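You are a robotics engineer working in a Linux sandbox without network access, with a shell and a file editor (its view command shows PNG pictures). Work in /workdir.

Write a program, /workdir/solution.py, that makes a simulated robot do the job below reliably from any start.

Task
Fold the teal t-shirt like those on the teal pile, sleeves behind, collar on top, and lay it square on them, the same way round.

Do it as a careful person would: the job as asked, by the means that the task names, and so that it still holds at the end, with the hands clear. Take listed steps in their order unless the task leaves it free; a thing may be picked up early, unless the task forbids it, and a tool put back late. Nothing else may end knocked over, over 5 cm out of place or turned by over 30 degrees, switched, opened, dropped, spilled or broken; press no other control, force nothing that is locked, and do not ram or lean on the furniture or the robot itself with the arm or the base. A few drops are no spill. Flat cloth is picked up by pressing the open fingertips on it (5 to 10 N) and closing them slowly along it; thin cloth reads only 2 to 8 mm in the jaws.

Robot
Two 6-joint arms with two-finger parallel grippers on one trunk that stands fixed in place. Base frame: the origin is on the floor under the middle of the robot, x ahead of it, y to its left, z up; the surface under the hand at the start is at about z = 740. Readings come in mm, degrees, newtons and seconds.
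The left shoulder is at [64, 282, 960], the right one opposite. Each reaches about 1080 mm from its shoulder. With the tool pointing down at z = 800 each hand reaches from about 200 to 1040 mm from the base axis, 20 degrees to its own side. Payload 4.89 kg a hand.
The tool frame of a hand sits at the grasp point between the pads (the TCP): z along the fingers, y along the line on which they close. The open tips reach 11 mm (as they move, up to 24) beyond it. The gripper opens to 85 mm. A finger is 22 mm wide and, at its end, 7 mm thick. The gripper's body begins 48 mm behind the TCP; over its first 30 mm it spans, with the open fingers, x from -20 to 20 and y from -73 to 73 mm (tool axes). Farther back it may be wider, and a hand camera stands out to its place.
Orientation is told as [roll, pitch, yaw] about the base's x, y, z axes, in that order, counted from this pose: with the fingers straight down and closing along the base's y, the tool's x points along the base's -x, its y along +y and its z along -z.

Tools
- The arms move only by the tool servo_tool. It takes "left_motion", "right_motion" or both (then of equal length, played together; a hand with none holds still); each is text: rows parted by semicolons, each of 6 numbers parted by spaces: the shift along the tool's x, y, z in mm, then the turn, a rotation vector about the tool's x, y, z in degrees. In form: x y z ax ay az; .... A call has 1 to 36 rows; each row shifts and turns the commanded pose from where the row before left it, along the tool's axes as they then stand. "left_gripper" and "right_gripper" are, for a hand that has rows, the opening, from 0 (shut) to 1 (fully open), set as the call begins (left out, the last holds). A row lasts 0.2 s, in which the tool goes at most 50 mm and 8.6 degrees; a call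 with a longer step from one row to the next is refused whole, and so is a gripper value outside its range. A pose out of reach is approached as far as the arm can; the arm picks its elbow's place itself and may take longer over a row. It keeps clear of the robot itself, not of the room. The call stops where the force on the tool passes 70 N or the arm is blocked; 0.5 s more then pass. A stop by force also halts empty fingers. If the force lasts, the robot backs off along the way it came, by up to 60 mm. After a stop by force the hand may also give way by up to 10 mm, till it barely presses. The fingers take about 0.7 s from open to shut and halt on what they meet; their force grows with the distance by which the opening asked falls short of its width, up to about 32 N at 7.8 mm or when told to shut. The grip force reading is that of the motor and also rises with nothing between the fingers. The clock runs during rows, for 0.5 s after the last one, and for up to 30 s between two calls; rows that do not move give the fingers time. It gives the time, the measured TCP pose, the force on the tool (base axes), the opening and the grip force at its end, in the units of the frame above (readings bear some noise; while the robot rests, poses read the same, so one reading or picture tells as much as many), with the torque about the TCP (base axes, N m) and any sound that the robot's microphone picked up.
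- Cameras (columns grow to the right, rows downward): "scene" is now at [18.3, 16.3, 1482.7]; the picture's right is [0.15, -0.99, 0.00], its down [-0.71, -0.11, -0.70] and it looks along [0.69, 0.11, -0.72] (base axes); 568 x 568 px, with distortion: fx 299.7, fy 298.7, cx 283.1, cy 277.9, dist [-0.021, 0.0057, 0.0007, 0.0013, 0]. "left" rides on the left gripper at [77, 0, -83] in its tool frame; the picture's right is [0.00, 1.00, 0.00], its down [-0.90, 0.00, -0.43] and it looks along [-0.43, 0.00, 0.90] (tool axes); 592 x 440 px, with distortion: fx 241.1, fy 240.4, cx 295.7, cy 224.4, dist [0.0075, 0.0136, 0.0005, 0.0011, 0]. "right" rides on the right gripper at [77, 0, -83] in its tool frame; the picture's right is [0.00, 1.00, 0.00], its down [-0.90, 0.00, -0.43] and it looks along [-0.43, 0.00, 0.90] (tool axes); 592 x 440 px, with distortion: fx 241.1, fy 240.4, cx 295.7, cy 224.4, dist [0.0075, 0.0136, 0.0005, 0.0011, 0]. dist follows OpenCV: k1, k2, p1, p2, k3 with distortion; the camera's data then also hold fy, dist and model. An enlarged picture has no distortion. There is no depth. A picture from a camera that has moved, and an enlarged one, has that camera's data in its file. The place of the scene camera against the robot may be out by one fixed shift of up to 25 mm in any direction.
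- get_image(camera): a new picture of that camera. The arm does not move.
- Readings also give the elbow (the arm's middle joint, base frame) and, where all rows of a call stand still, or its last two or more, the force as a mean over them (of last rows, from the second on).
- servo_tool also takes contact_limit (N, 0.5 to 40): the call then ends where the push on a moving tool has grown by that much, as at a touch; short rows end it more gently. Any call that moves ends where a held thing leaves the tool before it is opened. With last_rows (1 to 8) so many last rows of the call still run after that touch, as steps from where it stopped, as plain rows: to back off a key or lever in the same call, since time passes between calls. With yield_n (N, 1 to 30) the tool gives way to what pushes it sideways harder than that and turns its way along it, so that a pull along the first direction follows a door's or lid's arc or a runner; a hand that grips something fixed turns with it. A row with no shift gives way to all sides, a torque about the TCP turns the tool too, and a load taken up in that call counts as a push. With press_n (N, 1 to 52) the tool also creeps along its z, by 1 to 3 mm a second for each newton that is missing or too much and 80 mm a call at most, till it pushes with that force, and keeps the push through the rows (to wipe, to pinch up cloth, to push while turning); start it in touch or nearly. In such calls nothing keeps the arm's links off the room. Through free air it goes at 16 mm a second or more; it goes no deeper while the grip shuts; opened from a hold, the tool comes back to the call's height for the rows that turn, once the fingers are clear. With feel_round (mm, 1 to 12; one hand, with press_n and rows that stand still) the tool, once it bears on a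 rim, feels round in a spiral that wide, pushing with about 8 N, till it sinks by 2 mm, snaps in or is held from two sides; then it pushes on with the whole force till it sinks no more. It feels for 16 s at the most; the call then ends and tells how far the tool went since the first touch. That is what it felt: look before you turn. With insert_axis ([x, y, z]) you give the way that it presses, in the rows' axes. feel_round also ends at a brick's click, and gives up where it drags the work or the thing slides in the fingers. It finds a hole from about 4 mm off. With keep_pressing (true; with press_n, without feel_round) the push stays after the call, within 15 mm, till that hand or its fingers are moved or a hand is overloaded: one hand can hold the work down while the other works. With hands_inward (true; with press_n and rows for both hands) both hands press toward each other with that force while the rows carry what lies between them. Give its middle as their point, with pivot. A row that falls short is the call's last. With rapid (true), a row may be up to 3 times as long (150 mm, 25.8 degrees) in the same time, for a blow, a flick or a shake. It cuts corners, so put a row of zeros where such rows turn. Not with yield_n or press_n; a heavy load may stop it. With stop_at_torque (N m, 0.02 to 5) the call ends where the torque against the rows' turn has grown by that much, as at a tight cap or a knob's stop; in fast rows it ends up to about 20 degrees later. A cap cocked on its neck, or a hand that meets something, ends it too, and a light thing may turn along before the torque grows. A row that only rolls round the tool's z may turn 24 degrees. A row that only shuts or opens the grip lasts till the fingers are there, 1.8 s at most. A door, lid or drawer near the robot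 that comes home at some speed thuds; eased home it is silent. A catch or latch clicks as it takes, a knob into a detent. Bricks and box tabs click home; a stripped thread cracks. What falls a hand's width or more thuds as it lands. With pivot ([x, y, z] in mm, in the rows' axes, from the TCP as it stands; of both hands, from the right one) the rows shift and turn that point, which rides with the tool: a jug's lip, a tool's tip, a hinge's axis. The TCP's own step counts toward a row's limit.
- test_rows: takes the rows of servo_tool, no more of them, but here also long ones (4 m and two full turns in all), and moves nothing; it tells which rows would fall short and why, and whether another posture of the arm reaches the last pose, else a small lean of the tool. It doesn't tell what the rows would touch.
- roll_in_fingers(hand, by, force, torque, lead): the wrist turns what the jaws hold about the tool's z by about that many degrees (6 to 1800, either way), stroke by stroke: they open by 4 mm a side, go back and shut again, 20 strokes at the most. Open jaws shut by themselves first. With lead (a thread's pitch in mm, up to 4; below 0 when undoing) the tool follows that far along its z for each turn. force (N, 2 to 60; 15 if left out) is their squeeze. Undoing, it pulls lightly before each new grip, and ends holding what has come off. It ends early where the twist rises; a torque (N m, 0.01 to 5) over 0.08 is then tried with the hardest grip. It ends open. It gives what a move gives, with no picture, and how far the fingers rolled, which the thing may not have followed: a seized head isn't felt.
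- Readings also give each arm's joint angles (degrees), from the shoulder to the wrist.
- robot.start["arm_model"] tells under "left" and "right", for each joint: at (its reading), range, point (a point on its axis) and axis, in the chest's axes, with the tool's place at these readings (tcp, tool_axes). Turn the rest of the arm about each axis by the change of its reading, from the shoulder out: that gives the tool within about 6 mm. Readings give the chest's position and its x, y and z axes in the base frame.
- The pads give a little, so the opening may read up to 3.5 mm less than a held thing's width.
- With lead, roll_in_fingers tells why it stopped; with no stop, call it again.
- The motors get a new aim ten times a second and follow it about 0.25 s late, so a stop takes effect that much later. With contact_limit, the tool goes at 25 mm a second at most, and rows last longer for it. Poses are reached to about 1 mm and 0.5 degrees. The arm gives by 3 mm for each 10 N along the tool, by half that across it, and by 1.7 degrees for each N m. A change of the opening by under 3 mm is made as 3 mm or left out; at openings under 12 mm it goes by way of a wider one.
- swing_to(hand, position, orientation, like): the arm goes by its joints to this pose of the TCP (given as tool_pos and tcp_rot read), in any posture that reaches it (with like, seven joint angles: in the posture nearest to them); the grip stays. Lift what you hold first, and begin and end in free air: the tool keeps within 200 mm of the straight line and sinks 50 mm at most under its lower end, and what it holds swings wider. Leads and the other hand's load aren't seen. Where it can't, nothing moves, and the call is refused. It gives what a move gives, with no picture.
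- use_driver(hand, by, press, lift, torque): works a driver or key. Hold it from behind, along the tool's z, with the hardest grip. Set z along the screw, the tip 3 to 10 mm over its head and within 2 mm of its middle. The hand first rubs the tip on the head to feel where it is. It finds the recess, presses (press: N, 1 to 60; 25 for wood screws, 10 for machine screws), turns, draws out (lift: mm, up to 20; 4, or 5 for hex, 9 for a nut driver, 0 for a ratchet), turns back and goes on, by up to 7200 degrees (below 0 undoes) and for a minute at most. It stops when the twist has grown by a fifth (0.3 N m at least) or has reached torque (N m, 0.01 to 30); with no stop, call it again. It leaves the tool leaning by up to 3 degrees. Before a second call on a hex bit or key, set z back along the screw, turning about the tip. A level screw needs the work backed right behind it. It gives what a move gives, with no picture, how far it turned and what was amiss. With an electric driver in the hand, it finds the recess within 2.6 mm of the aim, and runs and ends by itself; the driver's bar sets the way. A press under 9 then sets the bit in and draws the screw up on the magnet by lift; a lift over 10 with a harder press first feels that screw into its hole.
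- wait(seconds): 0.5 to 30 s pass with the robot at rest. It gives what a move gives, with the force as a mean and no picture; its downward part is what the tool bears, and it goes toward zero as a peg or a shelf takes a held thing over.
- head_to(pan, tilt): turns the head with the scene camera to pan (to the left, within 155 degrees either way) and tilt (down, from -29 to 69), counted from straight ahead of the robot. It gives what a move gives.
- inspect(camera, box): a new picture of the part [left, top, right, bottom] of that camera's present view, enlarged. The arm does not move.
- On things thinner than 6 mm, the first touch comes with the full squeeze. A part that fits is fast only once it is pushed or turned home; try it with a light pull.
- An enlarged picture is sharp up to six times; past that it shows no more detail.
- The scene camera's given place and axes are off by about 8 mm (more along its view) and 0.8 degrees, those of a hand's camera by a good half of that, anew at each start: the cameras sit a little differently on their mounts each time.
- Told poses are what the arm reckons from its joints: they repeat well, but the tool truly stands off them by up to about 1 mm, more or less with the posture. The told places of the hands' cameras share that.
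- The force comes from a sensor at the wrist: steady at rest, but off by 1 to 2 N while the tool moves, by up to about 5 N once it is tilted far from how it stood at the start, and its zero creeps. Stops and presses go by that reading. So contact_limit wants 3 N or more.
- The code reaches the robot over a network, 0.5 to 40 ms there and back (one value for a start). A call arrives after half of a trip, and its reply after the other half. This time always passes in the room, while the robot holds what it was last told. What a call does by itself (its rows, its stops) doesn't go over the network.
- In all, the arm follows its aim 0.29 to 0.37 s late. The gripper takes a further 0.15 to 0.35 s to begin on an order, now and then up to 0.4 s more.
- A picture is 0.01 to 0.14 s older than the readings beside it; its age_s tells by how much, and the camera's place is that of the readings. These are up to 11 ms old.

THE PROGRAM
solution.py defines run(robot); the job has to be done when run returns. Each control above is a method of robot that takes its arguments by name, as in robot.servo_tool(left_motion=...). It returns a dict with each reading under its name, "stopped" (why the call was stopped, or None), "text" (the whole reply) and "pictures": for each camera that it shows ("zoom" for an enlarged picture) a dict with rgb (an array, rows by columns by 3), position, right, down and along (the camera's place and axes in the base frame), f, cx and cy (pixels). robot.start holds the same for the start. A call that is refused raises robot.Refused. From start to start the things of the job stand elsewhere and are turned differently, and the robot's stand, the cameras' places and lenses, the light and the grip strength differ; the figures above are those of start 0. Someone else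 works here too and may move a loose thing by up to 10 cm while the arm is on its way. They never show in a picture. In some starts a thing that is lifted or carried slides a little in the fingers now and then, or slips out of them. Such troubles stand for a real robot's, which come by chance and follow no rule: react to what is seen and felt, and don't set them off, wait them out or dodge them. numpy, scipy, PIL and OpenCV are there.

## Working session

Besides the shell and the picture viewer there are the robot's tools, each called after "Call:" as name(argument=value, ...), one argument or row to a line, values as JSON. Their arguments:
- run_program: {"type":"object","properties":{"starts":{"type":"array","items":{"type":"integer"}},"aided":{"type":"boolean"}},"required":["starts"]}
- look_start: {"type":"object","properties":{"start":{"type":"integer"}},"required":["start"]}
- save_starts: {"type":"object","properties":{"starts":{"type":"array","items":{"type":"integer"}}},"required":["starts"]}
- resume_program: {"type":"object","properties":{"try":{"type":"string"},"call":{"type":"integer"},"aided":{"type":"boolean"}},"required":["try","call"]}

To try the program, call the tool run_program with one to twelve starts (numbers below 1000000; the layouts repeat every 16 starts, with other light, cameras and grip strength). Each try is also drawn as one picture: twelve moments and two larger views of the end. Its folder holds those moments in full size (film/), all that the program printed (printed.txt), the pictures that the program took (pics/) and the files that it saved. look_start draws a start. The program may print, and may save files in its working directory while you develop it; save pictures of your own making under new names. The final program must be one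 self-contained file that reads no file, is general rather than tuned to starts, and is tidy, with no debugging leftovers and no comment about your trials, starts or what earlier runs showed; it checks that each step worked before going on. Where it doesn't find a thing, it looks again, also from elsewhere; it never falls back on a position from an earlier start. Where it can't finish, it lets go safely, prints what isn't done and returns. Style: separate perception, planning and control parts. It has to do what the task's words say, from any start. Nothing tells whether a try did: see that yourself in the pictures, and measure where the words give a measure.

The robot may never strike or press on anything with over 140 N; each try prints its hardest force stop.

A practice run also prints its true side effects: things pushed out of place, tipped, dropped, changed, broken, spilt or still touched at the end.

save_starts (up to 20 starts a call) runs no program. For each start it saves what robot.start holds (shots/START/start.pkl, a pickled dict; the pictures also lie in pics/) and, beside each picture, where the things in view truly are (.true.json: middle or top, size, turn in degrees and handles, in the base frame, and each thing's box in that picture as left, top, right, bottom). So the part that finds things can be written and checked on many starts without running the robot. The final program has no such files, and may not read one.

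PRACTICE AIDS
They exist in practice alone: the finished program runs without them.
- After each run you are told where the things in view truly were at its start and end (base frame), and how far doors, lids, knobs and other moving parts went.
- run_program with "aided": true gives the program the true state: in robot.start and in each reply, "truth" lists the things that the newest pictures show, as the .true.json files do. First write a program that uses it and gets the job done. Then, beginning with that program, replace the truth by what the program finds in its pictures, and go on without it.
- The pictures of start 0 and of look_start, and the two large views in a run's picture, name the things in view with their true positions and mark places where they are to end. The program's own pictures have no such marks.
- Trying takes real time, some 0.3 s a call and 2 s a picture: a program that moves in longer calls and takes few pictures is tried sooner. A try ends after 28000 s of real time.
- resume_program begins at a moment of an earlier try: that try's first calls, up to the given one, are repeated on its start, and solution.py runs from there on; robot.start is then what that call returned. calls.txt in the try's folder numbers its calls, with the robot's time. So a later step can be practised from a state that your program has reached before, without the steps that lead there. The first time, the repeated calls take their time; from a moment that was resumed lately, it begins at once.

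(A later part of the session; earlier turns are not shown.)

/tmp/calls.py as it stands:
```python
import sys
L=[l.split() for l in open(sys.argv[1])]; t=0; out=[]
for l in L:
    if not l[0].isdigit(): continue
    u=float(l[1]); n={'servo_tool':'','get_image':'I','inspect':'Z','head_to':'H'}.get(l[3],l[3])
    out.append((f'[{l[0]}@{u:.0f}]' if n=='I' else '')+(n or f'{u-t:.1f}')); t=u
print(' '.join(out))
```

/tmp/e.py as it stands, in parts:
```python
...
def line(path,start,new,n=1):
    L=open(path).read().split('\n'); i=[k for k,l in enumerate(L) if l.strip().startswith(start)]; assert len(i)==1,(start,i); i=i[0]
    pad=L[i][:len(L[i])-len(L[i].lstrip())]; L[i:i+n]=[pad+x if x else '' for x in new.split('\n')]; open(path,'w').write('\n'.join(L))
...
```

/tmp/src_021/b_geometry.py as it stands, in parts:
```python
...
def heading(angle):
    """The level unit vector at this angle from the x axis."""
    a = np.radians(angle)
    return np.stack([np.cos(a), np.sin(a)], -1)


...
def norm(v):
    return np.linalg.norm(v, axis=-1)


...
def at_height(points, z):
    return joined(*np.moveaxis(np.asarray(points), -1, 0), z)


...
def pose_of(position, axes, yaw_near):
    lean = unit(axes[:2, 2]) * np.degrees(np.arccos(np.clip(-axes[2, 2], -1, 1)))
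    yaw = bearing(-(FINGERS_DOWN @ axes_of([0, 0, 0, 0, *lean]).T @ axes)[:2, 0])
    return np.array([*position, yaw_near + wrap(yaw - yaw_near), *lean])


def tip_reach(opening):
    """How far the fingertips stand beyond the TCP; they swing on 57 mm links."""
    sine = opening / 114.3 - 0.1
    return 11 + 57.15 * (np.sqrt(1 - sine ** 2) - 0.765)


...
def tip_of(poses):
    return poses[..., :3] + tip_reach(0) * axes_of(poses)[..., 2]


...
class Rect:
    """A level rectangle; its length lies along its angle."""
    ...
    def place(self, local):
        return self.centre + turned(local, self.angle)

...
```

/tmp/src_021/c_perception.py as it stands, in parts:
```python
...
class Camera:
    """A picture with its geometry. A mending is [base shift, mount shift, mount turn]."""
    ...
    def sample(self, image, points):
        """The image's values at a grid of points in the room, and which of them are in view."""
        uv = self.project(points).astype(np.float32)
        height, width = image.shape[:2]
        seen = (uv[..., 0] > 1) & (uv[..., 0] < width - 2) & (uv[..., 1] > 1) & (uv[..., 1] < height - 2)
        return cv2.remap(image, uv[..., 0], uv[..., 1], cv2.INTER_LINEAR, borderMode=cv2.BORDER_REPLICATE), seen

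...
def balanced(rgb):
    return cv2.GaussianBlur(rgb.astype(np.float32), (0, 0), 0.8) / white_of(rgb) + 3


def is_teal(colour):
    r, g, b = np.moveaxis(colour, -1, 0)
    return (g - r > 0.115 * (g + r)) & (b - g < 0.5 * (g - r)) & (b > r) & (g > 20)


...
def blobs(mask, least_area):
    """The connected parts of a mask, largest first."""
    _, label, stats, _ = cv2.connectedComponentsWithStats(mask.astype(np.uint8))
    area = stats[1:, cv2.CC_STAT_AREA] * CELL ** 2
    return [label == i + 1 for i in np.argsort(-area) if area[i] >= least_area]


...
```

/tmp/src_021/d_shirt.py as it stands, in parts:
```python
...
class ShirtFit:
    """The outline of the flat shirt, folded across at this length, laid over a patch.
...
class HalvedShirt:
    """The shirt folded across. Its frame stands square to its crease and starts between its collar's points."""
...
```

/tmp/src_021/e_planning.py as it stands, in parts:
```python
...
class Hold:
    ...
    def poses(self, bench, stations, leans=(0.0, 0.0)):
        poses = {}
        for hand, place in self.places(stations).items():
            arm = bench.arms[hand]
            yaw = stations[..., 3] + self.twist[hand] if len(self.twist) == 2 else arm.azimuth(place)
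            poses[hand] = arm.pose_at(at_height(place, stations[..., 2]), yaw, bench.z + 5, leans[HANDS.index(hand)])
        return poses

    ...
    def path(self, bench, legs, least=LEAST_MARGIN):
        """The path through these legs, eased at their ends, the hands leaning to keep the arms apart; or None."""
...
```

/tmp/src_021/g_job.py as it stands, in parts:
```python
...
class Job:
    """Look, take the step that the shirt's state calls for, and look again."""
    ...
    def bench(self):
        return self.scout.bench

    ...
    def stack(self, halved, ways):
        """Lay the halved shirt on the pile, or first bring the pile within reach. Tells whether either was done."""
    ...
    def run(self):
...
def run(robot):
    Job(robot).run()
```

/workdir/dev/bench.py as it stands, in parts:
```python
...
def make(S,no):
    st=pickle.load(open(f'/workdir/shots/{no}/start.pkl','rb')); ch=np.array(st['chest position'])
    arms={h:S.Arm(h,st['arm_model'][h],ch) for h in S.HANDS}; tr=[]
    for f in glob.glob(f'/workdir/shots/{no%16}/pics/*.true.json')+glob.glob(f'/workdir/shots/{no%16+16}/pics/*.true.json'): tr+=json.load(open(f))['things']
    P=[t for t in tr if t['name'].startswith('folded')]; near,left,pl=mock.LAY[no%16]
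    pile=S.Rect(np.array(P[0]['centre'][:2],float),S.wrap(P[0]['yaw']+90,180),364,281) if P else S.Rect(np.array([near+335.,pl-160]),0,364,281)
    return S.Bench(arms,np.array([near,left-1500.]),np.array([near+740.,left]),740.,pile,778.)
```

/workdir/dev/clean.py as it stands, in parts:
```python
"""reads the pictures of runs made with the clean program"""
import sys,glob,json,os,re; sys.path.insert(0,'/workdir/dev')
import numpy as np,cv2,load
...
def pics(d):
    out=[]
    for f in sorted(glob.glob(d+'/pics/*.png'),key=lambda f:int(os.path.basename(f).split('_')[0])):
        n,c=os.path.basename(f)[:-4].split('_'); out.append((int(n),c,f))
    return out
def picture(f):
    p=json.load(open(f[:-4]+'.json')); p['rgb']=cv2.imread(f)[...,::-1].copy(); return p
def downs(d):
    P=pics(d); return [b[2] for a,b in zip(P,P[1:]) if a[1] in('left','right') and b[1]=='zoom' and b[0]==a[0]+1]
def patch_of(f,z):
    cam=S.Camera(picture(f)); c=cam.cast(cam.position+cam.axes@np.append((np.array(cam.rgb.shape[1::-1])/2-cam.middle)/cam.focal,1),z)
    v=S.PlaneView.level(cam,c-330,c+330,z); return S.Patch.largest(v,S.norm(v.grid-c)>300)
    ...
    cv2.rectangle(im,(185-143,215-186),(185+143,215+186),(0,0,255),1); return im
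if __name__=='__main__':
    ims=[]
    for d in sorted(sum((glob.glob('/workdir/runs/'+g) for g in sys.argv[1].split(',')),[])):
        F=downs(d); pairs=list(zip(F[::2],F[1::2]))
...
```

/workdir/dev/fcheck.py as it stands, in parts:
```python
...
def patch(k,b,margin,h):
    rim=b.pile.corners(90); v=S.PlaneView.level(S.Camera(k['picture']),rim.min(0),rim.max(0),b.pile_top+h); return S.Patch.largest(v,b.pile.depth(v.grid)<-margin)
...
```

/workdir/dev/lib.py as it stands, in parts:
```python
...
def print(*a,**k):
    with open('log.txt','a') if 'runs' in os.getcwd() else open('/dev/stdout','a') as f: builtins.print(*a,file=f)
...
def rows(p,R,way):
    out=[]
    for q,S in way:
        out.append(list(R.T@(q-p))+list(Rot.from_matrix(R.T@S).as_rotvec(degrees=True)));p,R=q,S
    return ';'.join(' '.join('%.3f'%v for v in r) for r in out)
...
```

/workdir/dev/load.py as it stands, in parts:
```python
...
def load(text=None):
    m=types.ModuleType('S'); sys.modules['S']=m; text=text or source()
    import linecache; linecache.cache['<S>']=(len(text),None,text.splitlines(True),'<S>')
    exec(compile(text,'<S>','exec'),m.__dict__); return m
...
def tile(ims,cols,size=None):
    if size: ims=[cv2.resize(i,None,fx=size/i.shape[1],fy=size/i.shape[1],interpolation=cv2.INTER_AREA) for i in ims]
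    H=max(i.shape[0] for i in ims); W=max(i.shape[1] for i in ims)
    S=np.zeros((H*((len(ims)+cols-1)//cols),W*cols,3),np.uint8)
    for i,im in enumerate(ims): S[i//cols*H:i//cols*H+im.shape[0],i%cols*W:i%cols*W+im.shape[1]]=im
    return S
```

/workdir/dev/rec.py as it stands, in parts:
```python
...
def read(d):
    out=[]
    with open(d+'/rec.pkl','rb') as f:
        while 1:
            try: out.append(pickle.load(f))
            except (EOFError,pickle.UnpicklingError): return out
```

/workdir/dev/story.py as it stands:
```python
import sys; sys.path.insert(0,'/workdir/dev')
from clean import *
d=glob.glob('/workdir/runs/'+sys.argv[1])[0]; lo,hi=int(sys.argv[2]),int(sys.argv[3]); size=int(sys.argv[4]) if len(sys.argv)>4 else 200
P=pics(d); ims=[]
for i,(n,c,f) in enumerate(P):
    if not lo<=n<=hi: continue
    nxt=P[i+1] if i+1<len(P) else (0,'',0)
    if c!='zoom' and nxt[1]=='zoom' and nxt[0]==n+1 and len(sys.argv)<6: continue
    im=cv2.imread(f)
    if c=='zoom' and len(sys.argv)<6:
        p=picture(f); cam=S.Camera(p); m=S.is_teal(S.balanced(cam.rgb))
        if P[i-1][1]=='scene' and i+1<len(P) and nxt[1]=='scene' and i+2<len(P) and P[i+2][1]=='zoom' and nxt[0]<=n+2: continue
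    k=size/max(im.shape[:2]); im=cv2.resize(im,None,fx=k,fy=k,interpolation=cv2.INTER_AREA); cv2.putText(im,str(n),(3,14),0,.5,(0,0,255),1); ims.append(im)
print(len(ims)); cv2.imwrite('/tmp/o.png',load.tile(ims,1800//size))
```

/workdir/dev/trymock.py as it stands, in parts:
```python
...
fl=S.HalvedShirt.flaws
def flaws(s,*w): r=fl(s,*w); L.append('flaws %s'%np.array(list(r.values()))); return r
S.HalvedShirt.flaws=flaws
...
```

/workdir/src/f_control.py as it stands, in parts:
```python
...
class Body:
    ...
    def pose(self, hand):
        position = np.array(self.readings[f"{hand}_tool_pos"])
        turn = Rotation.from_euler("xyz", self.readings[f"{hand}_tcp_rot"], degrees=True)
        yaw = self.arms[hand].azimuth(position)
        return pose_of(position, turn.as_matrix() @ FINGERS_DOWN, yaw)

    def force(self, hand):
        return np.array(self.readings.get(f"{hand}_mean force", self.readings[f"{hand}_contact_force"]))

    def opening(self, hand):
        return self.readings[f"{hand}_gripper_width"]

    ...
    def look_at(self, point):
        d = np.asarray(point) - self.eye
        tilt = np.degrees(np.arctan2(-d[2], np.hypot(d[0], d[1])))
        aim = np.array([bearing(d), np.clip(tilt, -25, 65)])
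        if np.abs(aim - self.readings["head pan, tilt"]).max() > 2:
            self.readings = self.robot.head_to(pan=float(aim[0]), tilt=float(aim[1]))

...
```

```bash
cd /workdir && cat > dev/again.py <<'EOF'
"""runs the job's code against the pictures of a clean run, with ideal arms; slips are given as picture numbers"""
import sys,os,pickle,time,traceback; sys.path.insert(0,'/workdir/dev')
from clean import *
import clean
from scipy.spatial.transform import Rotation
class Refused(Exception): pass
class End(BaseException): pass
class Fake:
    Refused=Refused
    def __init__(s,S,d,slips={}):
        s.S=S; no=d.split('start')[-1]; st=pickle.load(open(f'/workdir/shots/{no}/start.pkl','rb')); s.start=st; s.r=dict(st); s.r['pictures']={}
        s.P=[p for p in pics(d) if p[0]>0]; s.i=0; s.head=list(st['head pan, tilt']); s.slips=dict(slips)
        s.p={h:np.array(st[h+'_tool_pos'],float) for h in S.HANDS}
        s.ax={h:Rotation.from_euler('xyz',st[h+'_tcp_rot'],degrees=True).as_matrix()@S.FINGERS_DOWN for h in S.HANDS}
        s.w={h:85. for h in S.HANDS}; s.held={h:False for h in S.HANDS}; s.touches=0; s.trace=[]
    def reply(s,stopped=None,force=None):
        r=dict(s.r,stopped=stopped); r['head pan, tilt']=list(s.head)
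        for h in s.p:
            r[h+'_tool_pos']=s.p[h].tolist(); r[h+'_tcp_rot']=Rotation.from_matrix(s.ax[h]@s.S.FINGERS_DOWN).as_euler('xyz',degrees=True).tolist()
            r[h+'_gripper_width']=4. if s.held[h] else s.w[h]; r[h+'_contact_force']=[0,0,(force or {}).get(h,0)]
        return r
    def tip(s,h): return s.p[h]+s.S.tip_reach(s.w[h])*s.ax[h][:,2]
    @property
    def nxt(s): return s.P[s.i][0] if s.i<len(s.P) else -1
    def servo_tool(s,rapid=False,contact_limit=None,press_n=None,**k):
        S=s.S; rows={h:np.array([[float(v) for v in r.split()] for r in k[h+'_motion'].split(';')]) for h in S.HANDS if h+'_motion' in k}
        for h in S.HANDS:
            if h+'_gripper' in k:
                w=k[h+'_gripper']*85; s.held[h]=w<1 and s.w[h]>1 and s.tip(h)[2]<800; s.w[h]=w
        hold=any(s.held.values()); T=[]
        if contact_limit and hold:
            n=len(next(iter(rows.values()))); total=np.linalg.norm(next(iter(rows.values()))[:,:3],axis=1).sum(); rows={h:r*min(1,20/total) for h,r in rows.items()}
        for j in range(len(next(iter(rows.values())))):
            for h,r in rows.items():
                s.p[h]=s.p[h]+s.ax[h]@r[j,:3]; s.ax[h]=s.ax[h]@Rotation.from_rotvec(r[j,3:],degrees=True).as_matrix()
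                if contact_limit and not hold and s.tip(h)[2]<=(740,777)[s.touches>0]: s.touches+=1; return s.reply('touch')
            T.append({h:S.pose_of(s.p[h],s.ax[h],0) for h in S.HANDS})
        s.trace.append((s.nxt,T))
        if hold and s.nxt in s.slips and max(s.p[h][2] for h in rows)>s.slips[s.nxt][1]:
            for h in s.slips.pop(s.nxt)[0]: s.held[h]=False; s.w[h]=0
        return s.reply(force={h:7 for h in rows if s.tip(h)[2]<795})
    def head_to(s,pan,tilt): s.head=[pan,tilt]; return s.reply()
    def take(s,camera):
        j=s.i
        while j<len(s.P) and s.P[j][1]!=camera and j<s.i+2 and camera=='scene': j+=1
        if j>=len(s.P): raise End()
        if s.P[j][1]!=camera:
            if camera=='zoom' and s.P[j-1][1]=='zoom': j-=1
            else: print('OUT OF STEP at',s.P[j][:2],'wanted',camera); raise End()
        s.i=j+1; return {'stopped':None,'pictures':{camera:picture(s.P[j][2])}}
    def get_image(s,camera): return s.take(camera)
    def inspect(s,camera,box): return s.take('zoom')
def play(S,d,slips={},hook=None,quiet=False):
    F=Fake(S,d,slips); job=S.Job(F); L=[]
    un,fl=S.ShirtFit.unevenness,S.HalvedShirt.flaws
    def unev(s,l): r=un(s,l); L.append('u%.0f'%r); return r
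    def flaws(s,*w): r=fl(s,*w); L.append('flaws %s'%np.array(list(r.values()))); return r
    S.ShirtFit.unevenness=unev; S.HalvedShirt.flaws=flaws
    fold,take=job.fold,job.take
    def fold2(fit):
        L.clear(); L.append('%d area %.0f share %.2f up %d'%(F.P[F.i-1][0],fit.patch.area/1000,fit.share,fit.face_up))
        if hook: hook(job,fit,F)
        return fold(fit)
    def take2(move,poses,*a):
        if not quiet: print(' '.join(L),'->',move,{h[0]:p.round().astype(int).tolist() for h,p in poses.items()},flush=True)
        L.clear(); return take(move,poses,*a)
    job.fold,job.take=fold2,take2
    try: job.run()
    except End: pass
    S.ShirtFit.unevenness=un; S.HalvedShirt.flaws=fl
    return job,F
if __name__=='__main__':
    S0=load.load(open(os.environ['SRC']).read()) if os.environ.get('SRC') else S
    job,F=play(S0,glob.glob('/workdir/runs/'+sys.argv[1])[0],eval(sys.argv[2]) if len(sys.argv)>2 else {})
    print(job.bench.low,job.bench.high,job.bench.pile); pickle.dump(F.trace,open('/tmp/trace%s.pkl'%sys.argv[1][-3:],'wb'))
EOF
export OMP_NUM_THREADS=1; (timeout 500 python3 dev/again.py 021_start109 "{143:(['right'],1000)}" > /tmp/a109.txt 2>&1 & timeout 500 python3 dev/again.py 021_start107 "{60:(['left'],1000),62:(['left'],1000),118:(['right'],1000)}" > /tmp/a107.txt 2>&1; wait); cat /tmp/a109.txt /tmp/a107.txt; ls runs/021_start107/pics/*.png | sed 's/.*\///; s/.png//' | tr '\n' ' '
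```

```text
49 area 58 share 0.16 up 0 -> one corner {'r': [656, -174, 767, 100, 0, 0]}
68 area 95 share 0.24 up 0 -> ends {'l': [555, 206, 764, 42, 0, 0], 'r': [899, -194, 764, 50, 0, 0]}
89 area 115 share 0.33 up 0 -> apex {'l': [516, 347, 764, 32, 0, 0], 'r': [893, -61, 765, 91, 0, 12]}
109 area 168 share 0.48 up 0 -> apex {'l': [536, 102, 764, 64, 0, 0], 'r': [684, -278, 764, -27, 0, 0]}
128 area 305 share 0.91 up 1 u18 u13 -> across {'l': [762, 245, 764, -91, 0, 0], 'r': [776, -166, 764, 89, 0, 0]}
OUT OF STEP at (151, 'scene') wanted zoom
[  442. -1012.] [1176.  474.] Rect(centre=array([ 686., -564.]), angle=np.float64(-2.5115185366342985), length=np.float64(359.7013397349697), width=np.float64(278.52216577347224))
49 area 57 share 0.16 up 0 -> one corner {'l': [584, 15, 767, -78, 0, 0]}
Trying again: the cloth slipped out of the fingers.
66 area 64 share 0.13 up 0 -> one corner {'r': [654, -77, 767, 99, 0, 0]}
87 area 111 share 0.15 up 1 -> ends {'l': [462, 373, 764, 38, 0, 0], 'r': [883, -225, 764, 59, 0, 0]}
108 area 238 share 0.57 up 1 u78 u44 -> shoulder and shoulder {'l': [710, 429, 764, 51, 0, 0], 'r': [477, 145, 764, 51, 0, 0]}
Trying again: the cloth slipped out of the fingers.
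129 area 108 share 0.16 up 0 -> ends {'l': [827, 490, 764, -25, 0, 0], 'r': [702, -135, 764, -32, 0, 0]}
148 area 89 share 0.31 up 0 -> apex {'l': [477, 394, 764, 24, 0, 0], 'r': [678, -85, 764, -54, 0, 0]}
170 area 249 share 0.53 up 1 u76 uinf -> shoulder and shoulder {'l': [847, 59, 764, 39, 0, 0], 'r': [557, -180, 764, 39, 0, 0]}
189 area 318 share 0.86 up 1 u7 u4 u14 -> across {'l': [686, 281, 764, 87, 0, 0], 'r': [671, -142, 764, 87, 0, 0]}
216 area 184 share 0.84 up 1 flaws [  5.   4. -10.   4.   8.] -> stack {'l': [499, 206, 763, -71, 0, 0], 'r': [590, -57, 763, -71, 0, 0]}
[ 392. -862.] [1128.  626.] Rect(centre=array([ 658., -528.]), angle=np.float64(8.884198348133594), length=np.float64(362.2795956151023), width=np.float64(275.51635108269215))
000_left 000_right 000_scene 003_scene 008_scene 009_zoom 010_zoom 018_scene 019_zoom 020_zoom 026_scene 027_zoom 028_zoom 031_scene 032_zoom 033_zoom 040_scene 041_zoom 043_scene 045_scene 046_zoom 048_scene 049_zoom 062_scene 063_zoom 065_scene 066_zoom 076_scene 083_scene 084_zoom 086_scene 087_zoom 098_scene 104_scene 105_zoom 107_scene 108_zoom 118_scene 125_scene 126_zoom 128_scene 129_zoom 138_scene 144_scene 145_zoom 147_scene 148_zoom 161_scene 166_scene 167_zoom 169_scene 170_zoom 179_scene 185_scene 186_zoom 188_scene 189_zoom 201_scene 202_zoom 204_scene 205_zoom 210_scene 211_zoom 212_scene 213_zoom 215_scene 216_zoom 219_right 220_zoom 240_right 241_zoom 251_scene 252_zoom 257_scene 258_zoom 
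```

```bash
cd /workdir && cat > /tmp/tr.py <<'EOF'
import sys,pickle; sys.path.insert(0,'/workdir/dev')
from clean import *
T=pickle.load(open('/tmp/trace%s.pkl'%sys.argv[1],'rb'))
for n,rows in T:
    if n==int(sys.argv[2]):
        print('call, rows',len(rows))
        if len(rows)>12:
            for i,r in enumerate(rows): print('  ',i+1,r['left'],r['right'],S.tip_of(r[sys.argv[3]]))
EOF
ls runs/021_start109/pics/*.png | sed 's/.*\///; s/.png//' | tr '\n' ' ' | cut -c1-600; python3 /tmp/tr.py 109 64 right
```

```text
000_left 000_right 000_scene 003_scene 007_scene 008_zoom 009_zoom 018_scene 019_zoom 020_zoom 026_scene 027_zoom 028_zoom 031_scene 032_zoom 033_zoom 040_scene 041_zoom 043_scene 045_scene 046_zoom 048_scene 049_zoom 058_scene 064_scene 065_zoom 067_scene 068_zoom 078_scene 085_scene 086_zoom 088_scene 089_zoom 099_scene 105_scene 106_zoom 108_scene 109_zoom 118_scene 124_scene 125_zoom 127_scene 128_zoom 143_scene 151_scene 152_zoom 154_scene 155_zoom 164_scene 169_scene 170_zoom 172_scene 173_zoom 182_scene 187_scene 188_zoom 189_zoom 191_scene 192_zoom 202_scene 207_scene 208_zoom 210_scen
call, rows 20
   1 [ 380.  560. 1150.   -0.   -0.    0.] [ 705.  -21. 1510.   22.   46.   33.] [ 721.   -9. 1496.]
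   2 [ 380.  560. 1150.   -0.   -0.    0.] [ 785.  -91. 1450.   15.   43.   26.] [ 801.  -82. 1435.]
   3 [ 380.  560. 1150.   -0.   -0.    0.] [ 865. -162. 1390.    9.   43.   20.] [ 881. -154. 1374.]
   4 [ 380.  560. 1150.   -0.   -0.    0.] [ 906. -198. 1358.    6.   44.   18.] [ 923. -192. 1342.]
   5 [ 380.  560. 1150.   -0.   -0.    0.] [ 907. -198. 1348.    6.   42.   17.] [ 923. -192. 1331.]
   6 [ 380.  560. 1150.   -0.   -0.    0.] [ 907. -198. 1329.    6.   40.   17.] [ 923. -192. 1311.]
   7 [ 380.  560. 1150.   -0.   -0.    0.] [ 908. -198. 1318.    6.   38.   17.] [ 923. -192. 1300.]
   8 [ 380.  560. 1150.   -0.   -0.    0.] [ 891. -180. 1295.    8.   32.   17.] [ 904. -173. 1276.]
   9 [ 380.  560. 1150.   -0.   -0.    0.] [ 871. -157. 1267.    9.   26.   17.] [ 881. -150. 1246.]
   10 [ 380.  560. 1150.   -0.   -0.    0.] [ 842. -124. 1228.   12.   21.   11.] [ 850. -119. 1206.]
   11 [ 380.  560. 1150.   -0.   -0.    0.] [ 804.  -81. 1177.   15.   15.    4.] [ 811.  -80. 1154.]
   12 [ 380.  560. 1150.   -0.   -0.    0.] [ 761.  -33. 1116.   19.    5.    2.] [ 763.  -32. 1092.]
   13 [ 380.  560. 1150.   -0.   -0.    0.] [ 711.   20. 1048.   24.   -0.   -0.] [ 711.   20. 1024.]
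   14 [ 380.  560. 1150.   -0.   -0.    0.] [659.  72. 980.  29.  -0.  -0.] [659.  72. 956.]
   15 [ 380.  560. 1150.   -0.   -0.    0.] [611. 120. 918.  34.  -0.  -0.] [611. 120. 894.]
   16 [ 380.  560. 1150.   -0.   -0.    0.] [571. 160. 866.  39.  -0.  -0.] [571. 160. 842.]
   17 [ 380.  560. 1150.   -0.   -0.    0.] [540. 190. 826.  42.  -0.  -0.] [540. 190. 802.]
   18 [ 380.  560. 1150.   -0.   -0.    0.] [517. 213. 796.  44.  -0.  -0.] [517. 213. 772.]
   19 [ 380.  560. 1150.   -0.   -0.    0.] [499. 232. 772.  46.  -0.  -0.] [499. 232. 748.]
   20 [ 380.  560. 1150.   -0.   -0.    0.] [499. 232. 772.  46.  -0.  -0.] [499. 232. 748.]
call, rows 1
call, rows 8
```

```bash
cd /workdir && python3 dev/story.py 021_start102 45 2000 180; cp /tmp/o.png /tmp/o102.png; python3 dev/story.py 021_start106 45 2000 180; cp /tmp/o.png /tmp/o106.png
```

```text
60
36
```

View /tmp/o102.png

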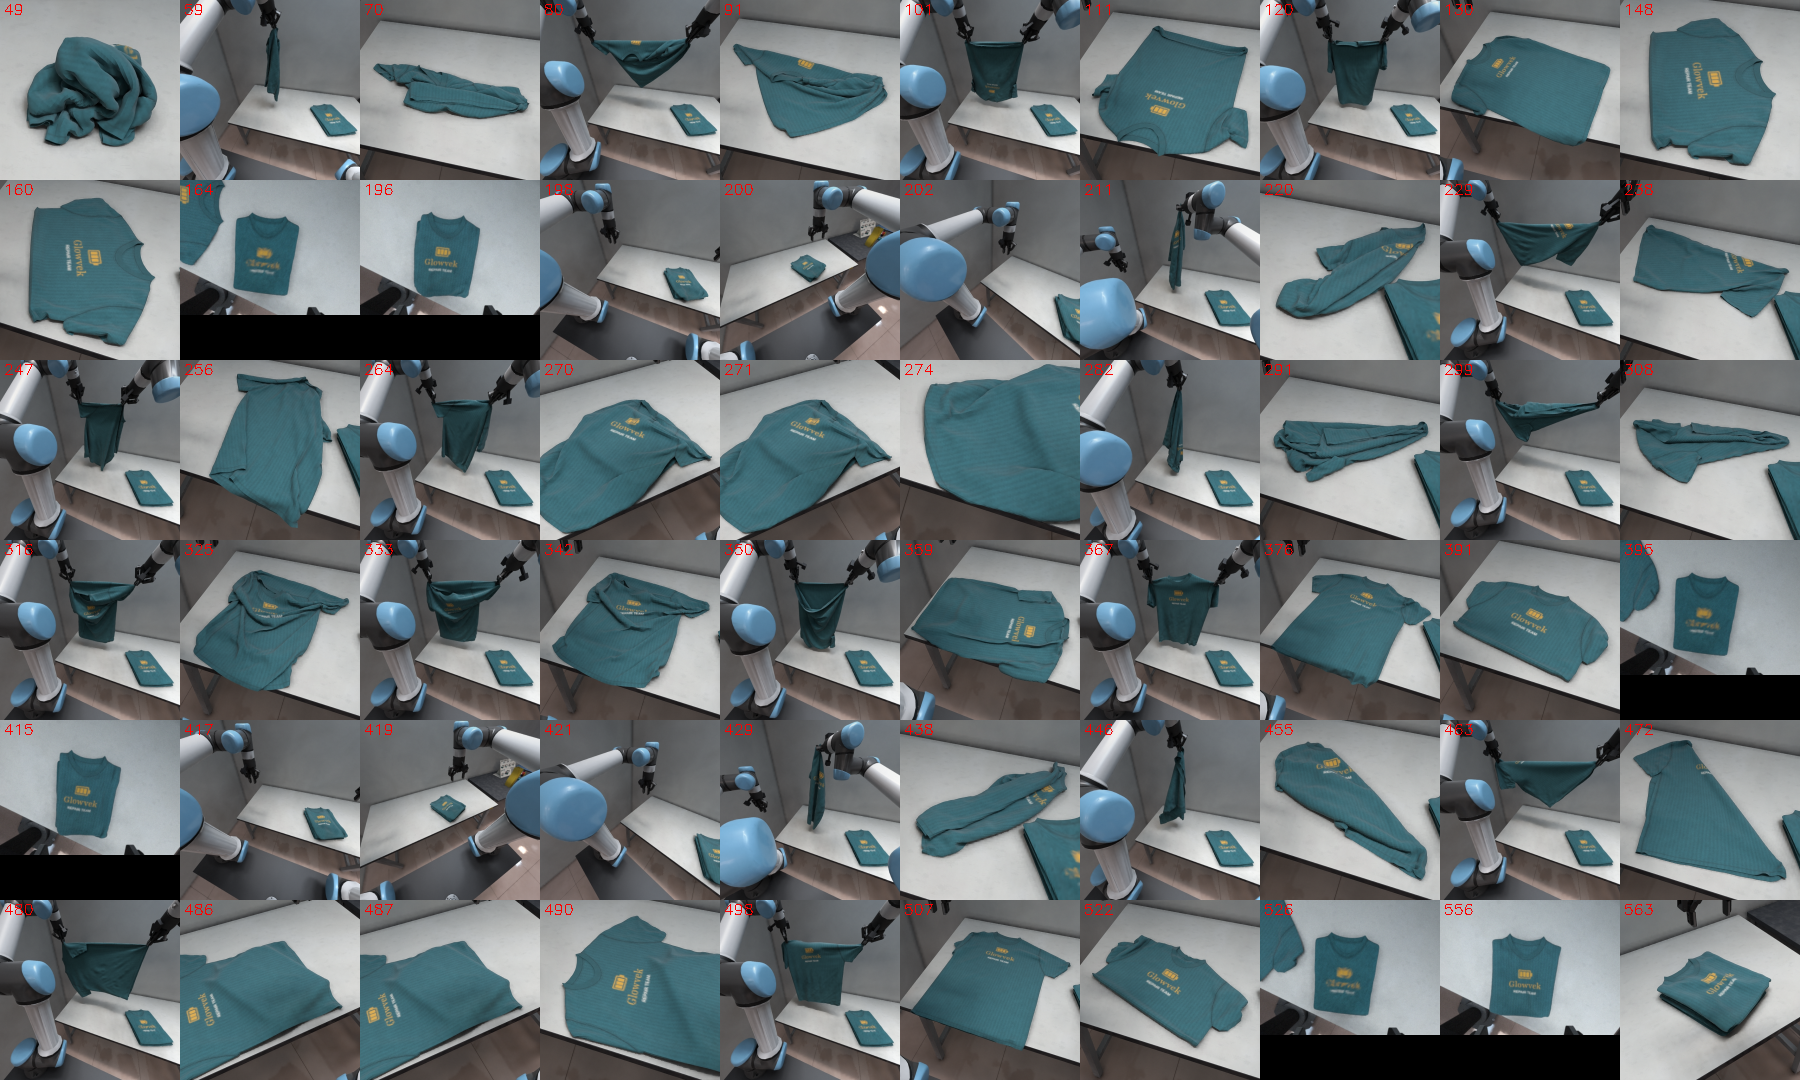

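View /tmp/o106.png

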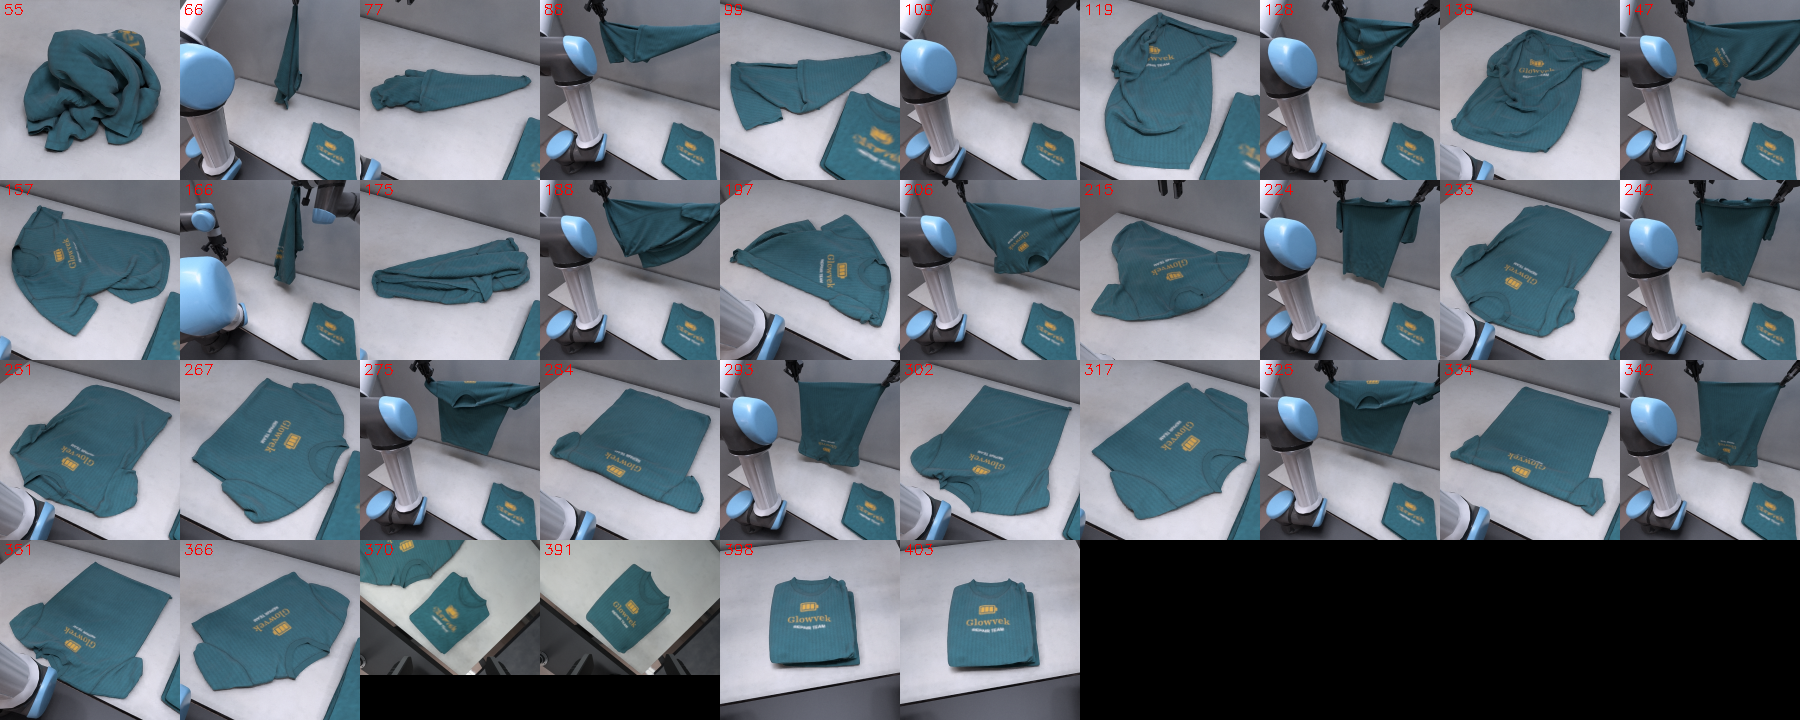

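```bash
cd /workdir && cat > /tmp/z.py <<'EOF'
import sys; sys.path.insert(0,'/workdir/dev')
from clean import *
ims=[]
for f in ['021_start106/pics/370_zoom.png','021_start106/pics/391_zoom.png','021_start106/pics/398_zoom.png','021_start106/pics/403_zoom.png']:
    im=cv2.imread('/workdir/runs/'+f); p=picture('/workdir/runs/'+f); print(f,im.shape,p['position'],p['f'])
    m=S.blobs(S.is_teal(S.balanced(p['rgb'])),4000); ys,xs=np.nonzero(max(m[:2],key=lambda b:b[b.shape[0]//2,b.shape[1]//2])); r=max(np.ptp(xs),np.ptp(ys))*.58
    c=cv2.resize(cv2.getRectSubPix(im,(int(2*r),int(2*r)),((xs.min()+xs.max())/2.,(ys.min()+ys.max())/2.)),(640,640),interpolation=cv2.INTER_CUBIC)
    ims.append(np.clip(c*1.6,0,255).astype('u1'))
cv2.imwrite('/tmp/o.png',load.tile(ims,2))
EOF
python3 /tmp/z.py
```

```text
021_start106/pics/370_zoom.png (444, 592, 3) [424.8, -210.3, 1319.3] 346.0
021_start106/pics/391_zoom.png (444, 592, 3) [425.2, -211.3, 1319.0] 338.4
021_start106/pics/398_zoom.png (568, 568, 3) [-2.4, -15.5, 1459.3] 653.8
021_start106/pics/403_zoom.png (568, 568, 3) [-2.5, -15.5, 1459.3] 653.8
```

View /tmp/o.png

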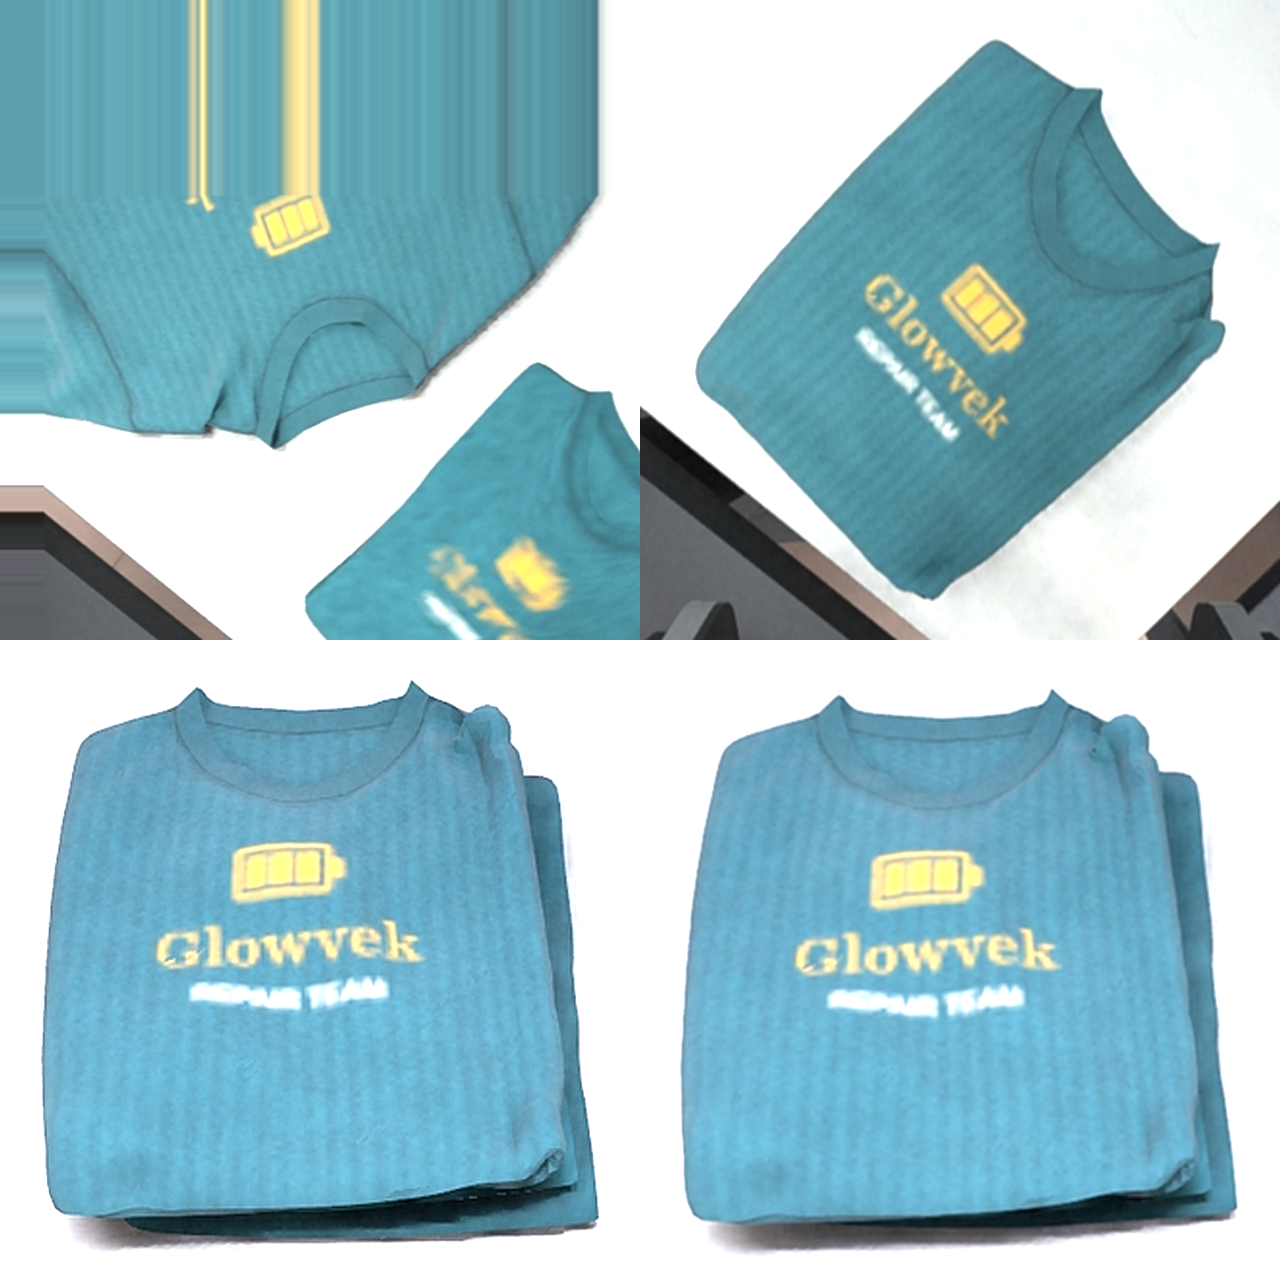

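```bash
cd /workdir && cat > /tmp/z.py <<'EOF'
import sys; sys.path.insert(0,'/workdir/dev')
from clean import *
ims=[]
for d in sorted(glob.glob('/workdir/runs/021_*')):
    P=pics(d); F=downs(d)
    if d.endswith('101') or P[-1][2]==F[-1]: continue
    f=P[-1][2]; im=cv2.imread(f); p=picture(f)
    m=S.blobs(S.is_teal(S.balanced(p['rgb'])),4000); ys,xs=np.nonzero(m[0]); r=max(np.ptp(xs),np.ptp(ys))*.56
    c=cv2.resize(cv2.getRectSubPix(im,(int(2*r),int(2*r)),((xs.min()+xs.max())/2.,(ys.min()+ys.max())/2.)),(440,440),interpolation=cv2.INTER_CUBIC)
    c=np.clip(c*(130/np.median(c[150:290,150:290,1])),0,255).astype('u1'); cv2.putText(c,d[-3:],(3,18),0,.6,(0,0,255),2); ims.append(c)
cv2.imwrite('/tmp/o.png',load.tile(ims,4))
EOF
python3 /tmp/z.py; python3 /tmp/calls.py runs/021_start106/calls.txt | tail -c 330; (OMP_NUM_THREADS=1 timeout 500 python3 dev/again.py 021_start106 2>&1 | tail -22)
```

```text
558]I Z H [305@560]I Z H 2.9 1.7 1.5 1.7 3.7 2.5 [314@577]I 9.0 1.7 3.0 H [319@592]I Z H [322@594]I Z 3.9 2.0 1.5 5.7 2.2 2.0 7.1 1.5 2.9 H [334@625]I Z H [337@627]I Z 2.7 0.9 [341@631]I Z 2.9 2.0 1.7 1.5 5.7 2.0 1.5 7.9 5.2 2.0 2.4 1.5 2.3 1.5 1.4 2.8 3.2 0.9 [361@679]I Z 2.6 1.7 4.6 2.1 H [368@692]I Z 1.8 2.9 2.7 [373@699]I Z
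55 area 55 share 0.17 up 0 -> one corner {'l': [390, 313, 769, 86, 0, 0]}
77 area 108 share 0.31 up 0 -> ends {'l': [458, 514, 766, 26, 0, 0], 'r': [803, -45, 766, 31, 0, 0]}
99 area 145 share 0.32 up 0 -> apex {'l': [540, 385, 766, -46, 0, 0], 'r': [309, 225, 766, 62, 0, 0]}
119 area 210 share 0.30 up 0 -> apex {'l': [827, 297, 766, -18, 0, 0], 'r': [859, -28, 768, 48, 15, 16]}
138 area 258 share 0.59 up 0 uinf uinf -> hem and shoulder {'l': [855, 147, 767, -11, 12, -2], 'r': [319, 249, 768, -41, -24, 21]}
157 area 266 share 0.52 up 0 uinf uinf -> one corner {'r': [843, -3, 769, 61, 0, 0]}
175 area 124 share 0.31 up 0 -> ends {'l': [430, 416, 766, 56, 0, 0], 'r': [863, 41, 768, 47, 15, 16]}
197 area 216 share 0.34 up 0 -> apex {'l': [371, 669, 766, -13, 0, 0], 'r': [766, 323, 768, 49, 21, 24]}
215 area 252 share 0.50 up 0 uinf uinf -> shoulder and shoulder {'l': [389, 463, 766, -40, 0, 0], 'r': [660, 237, 766, -40, 0, 0]}
233 area 301 share 0.71 up 1 u19 u18 u19 -> shoulder and shoulder {'l': [312, 558, 766, 81, 0, 0], 'r': [256, 196, 766, 81, 0, 0]}
251 area 299 share 0.70 up 1 u20 u14 u19 -> across {'l': [611, 537, 766, 79, 0, 0], 'r': [532, 148, 766, 79, 0, 0]}
267 area 204 share 0.70 up 1 flaws [40.  6. -5.  6. 12.] -> ends {'l': [277, 128, 766, 73, 0, 0], 'r': [851, 75, 768, 67, 9, 20]}
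284 area 268 share 0.64 up 1 u30 u30 -> hem and hem {'l': [866, 539, 767, 55, 7, 10], 'r': [829, 116, 768, 85, 2, 22]}
302 area 309 share 0.80 up 1 u13 u11 -> across {'l': [567, 518, 766, 91, 0, 0], 'r': [577, 80, 766, 91, 0, 0]}
317 area 189 share 0.86 up 1 flaws [18.  1. -5.  4.  9.] -> ends {'l': [294, 229, 766, 66, 0, 0], 'r': [821, 48, 766, 73, 0, 0]}
334 area 275 share 0.64 up 1 u30 u20 -> hem and hem {'l': [871, 521, 767, 59, 6, 10], 'r': [864, 77, 768, 74, 6, 21]}
351 area 311 share 0.76 up 1 u23 u16 -> hem and shoulder {'l': [755, 41, 766, -11, 0, 0], 'r': [219, 141, 768, -41, -24, 21]}
OUT OF STEP at (390, 'right') wanted scene
[ 192. -384.] [924. 978.] Rect(centre=array([ 424., -214.]), angle=np.float64(-6.49731979103575), length=np.float64(362.36947082703364), width=np.float64(277.43927595836004))
```

View /tmp/o.png

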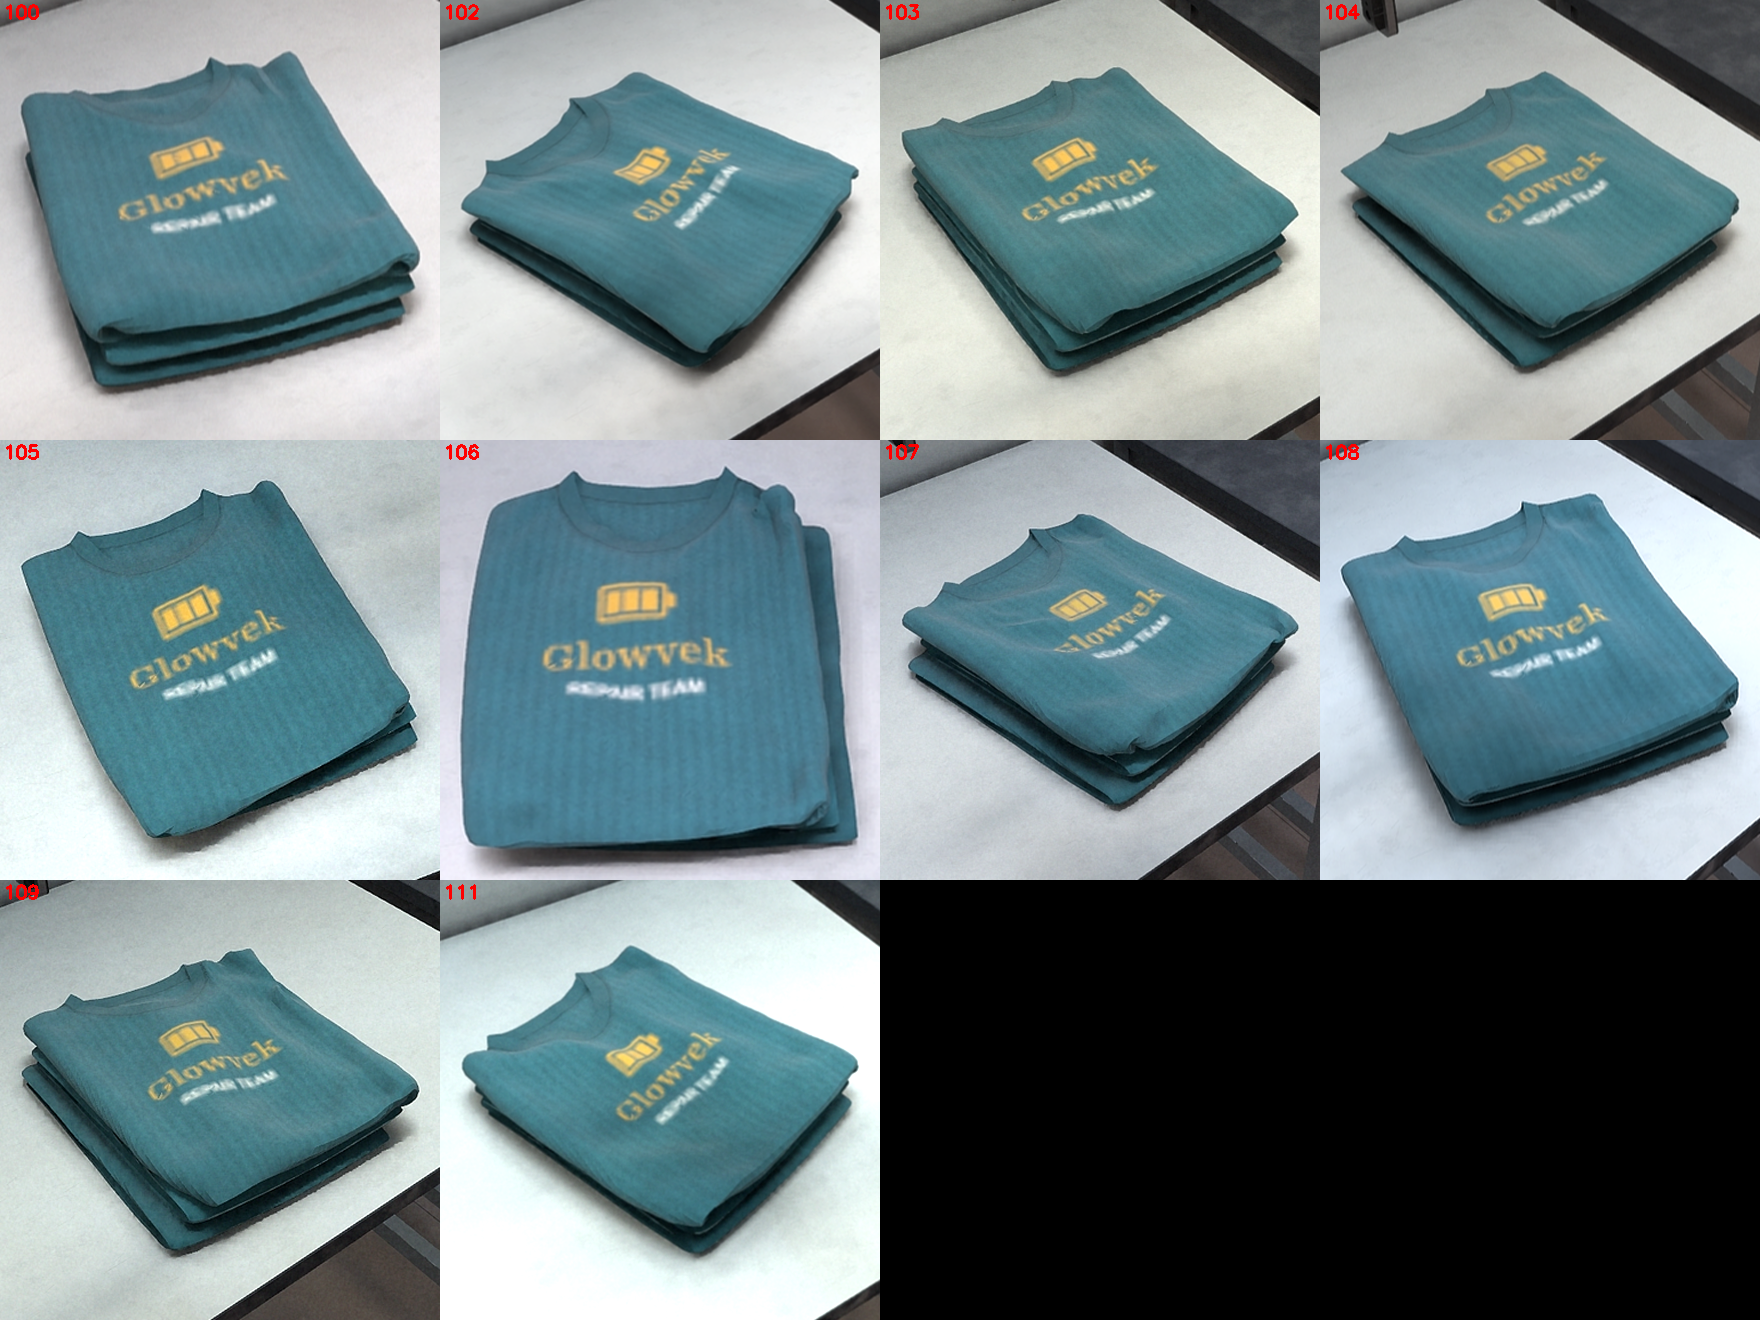

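```bash
cd /workdir && cat > /tmp/z.py <<'EOF'
import sys; sys.path.insert(0,'/workdir/dev')
from clean import *
ims=[]
for no,c,a in ((106,(428,-34),-8),(105,(480,-151),5)):
    d='/workdir/runs/021_start%d'%no; f=pics(d)[-1][2]; cam=S.Camera(picture(f))
    p=patch_of(f,792); T=S.Rect(p.logo-S.heading(a)*15,a,372,286)
    for z in (750,770,792):
        g=np.stack(np.meshgrid(np.arange(230,-260,-.75),np.arange(220,-220,-.75),indexing='ij'),-1); im,_=cam.sample(cam.rgb,S.at_height(T.place(g),z))
        im=np.clip(im[...,::-1]*(150/np.median(im[200:400,200:400,1])),0,255).astype('u1').copy()
        for y in range(-200,201,25):
            u=int((220-y)/.75); cv2.line(im,(u,0),(u,im.shape[0]),(0,0,255) if y%100==0 else (0,200,255),1) if abs(y)>=100 or y==0 else None
        cv2.putText(im,'%d z=%d'%(no,z),(3,18),0,.6,(0,0,0),2); ims.append(im)
cv2.imwrite('/tmp/o.png',load.tile(ims,3))
EOF
python3 /tmp/z.py
```

```text
(no output)
```

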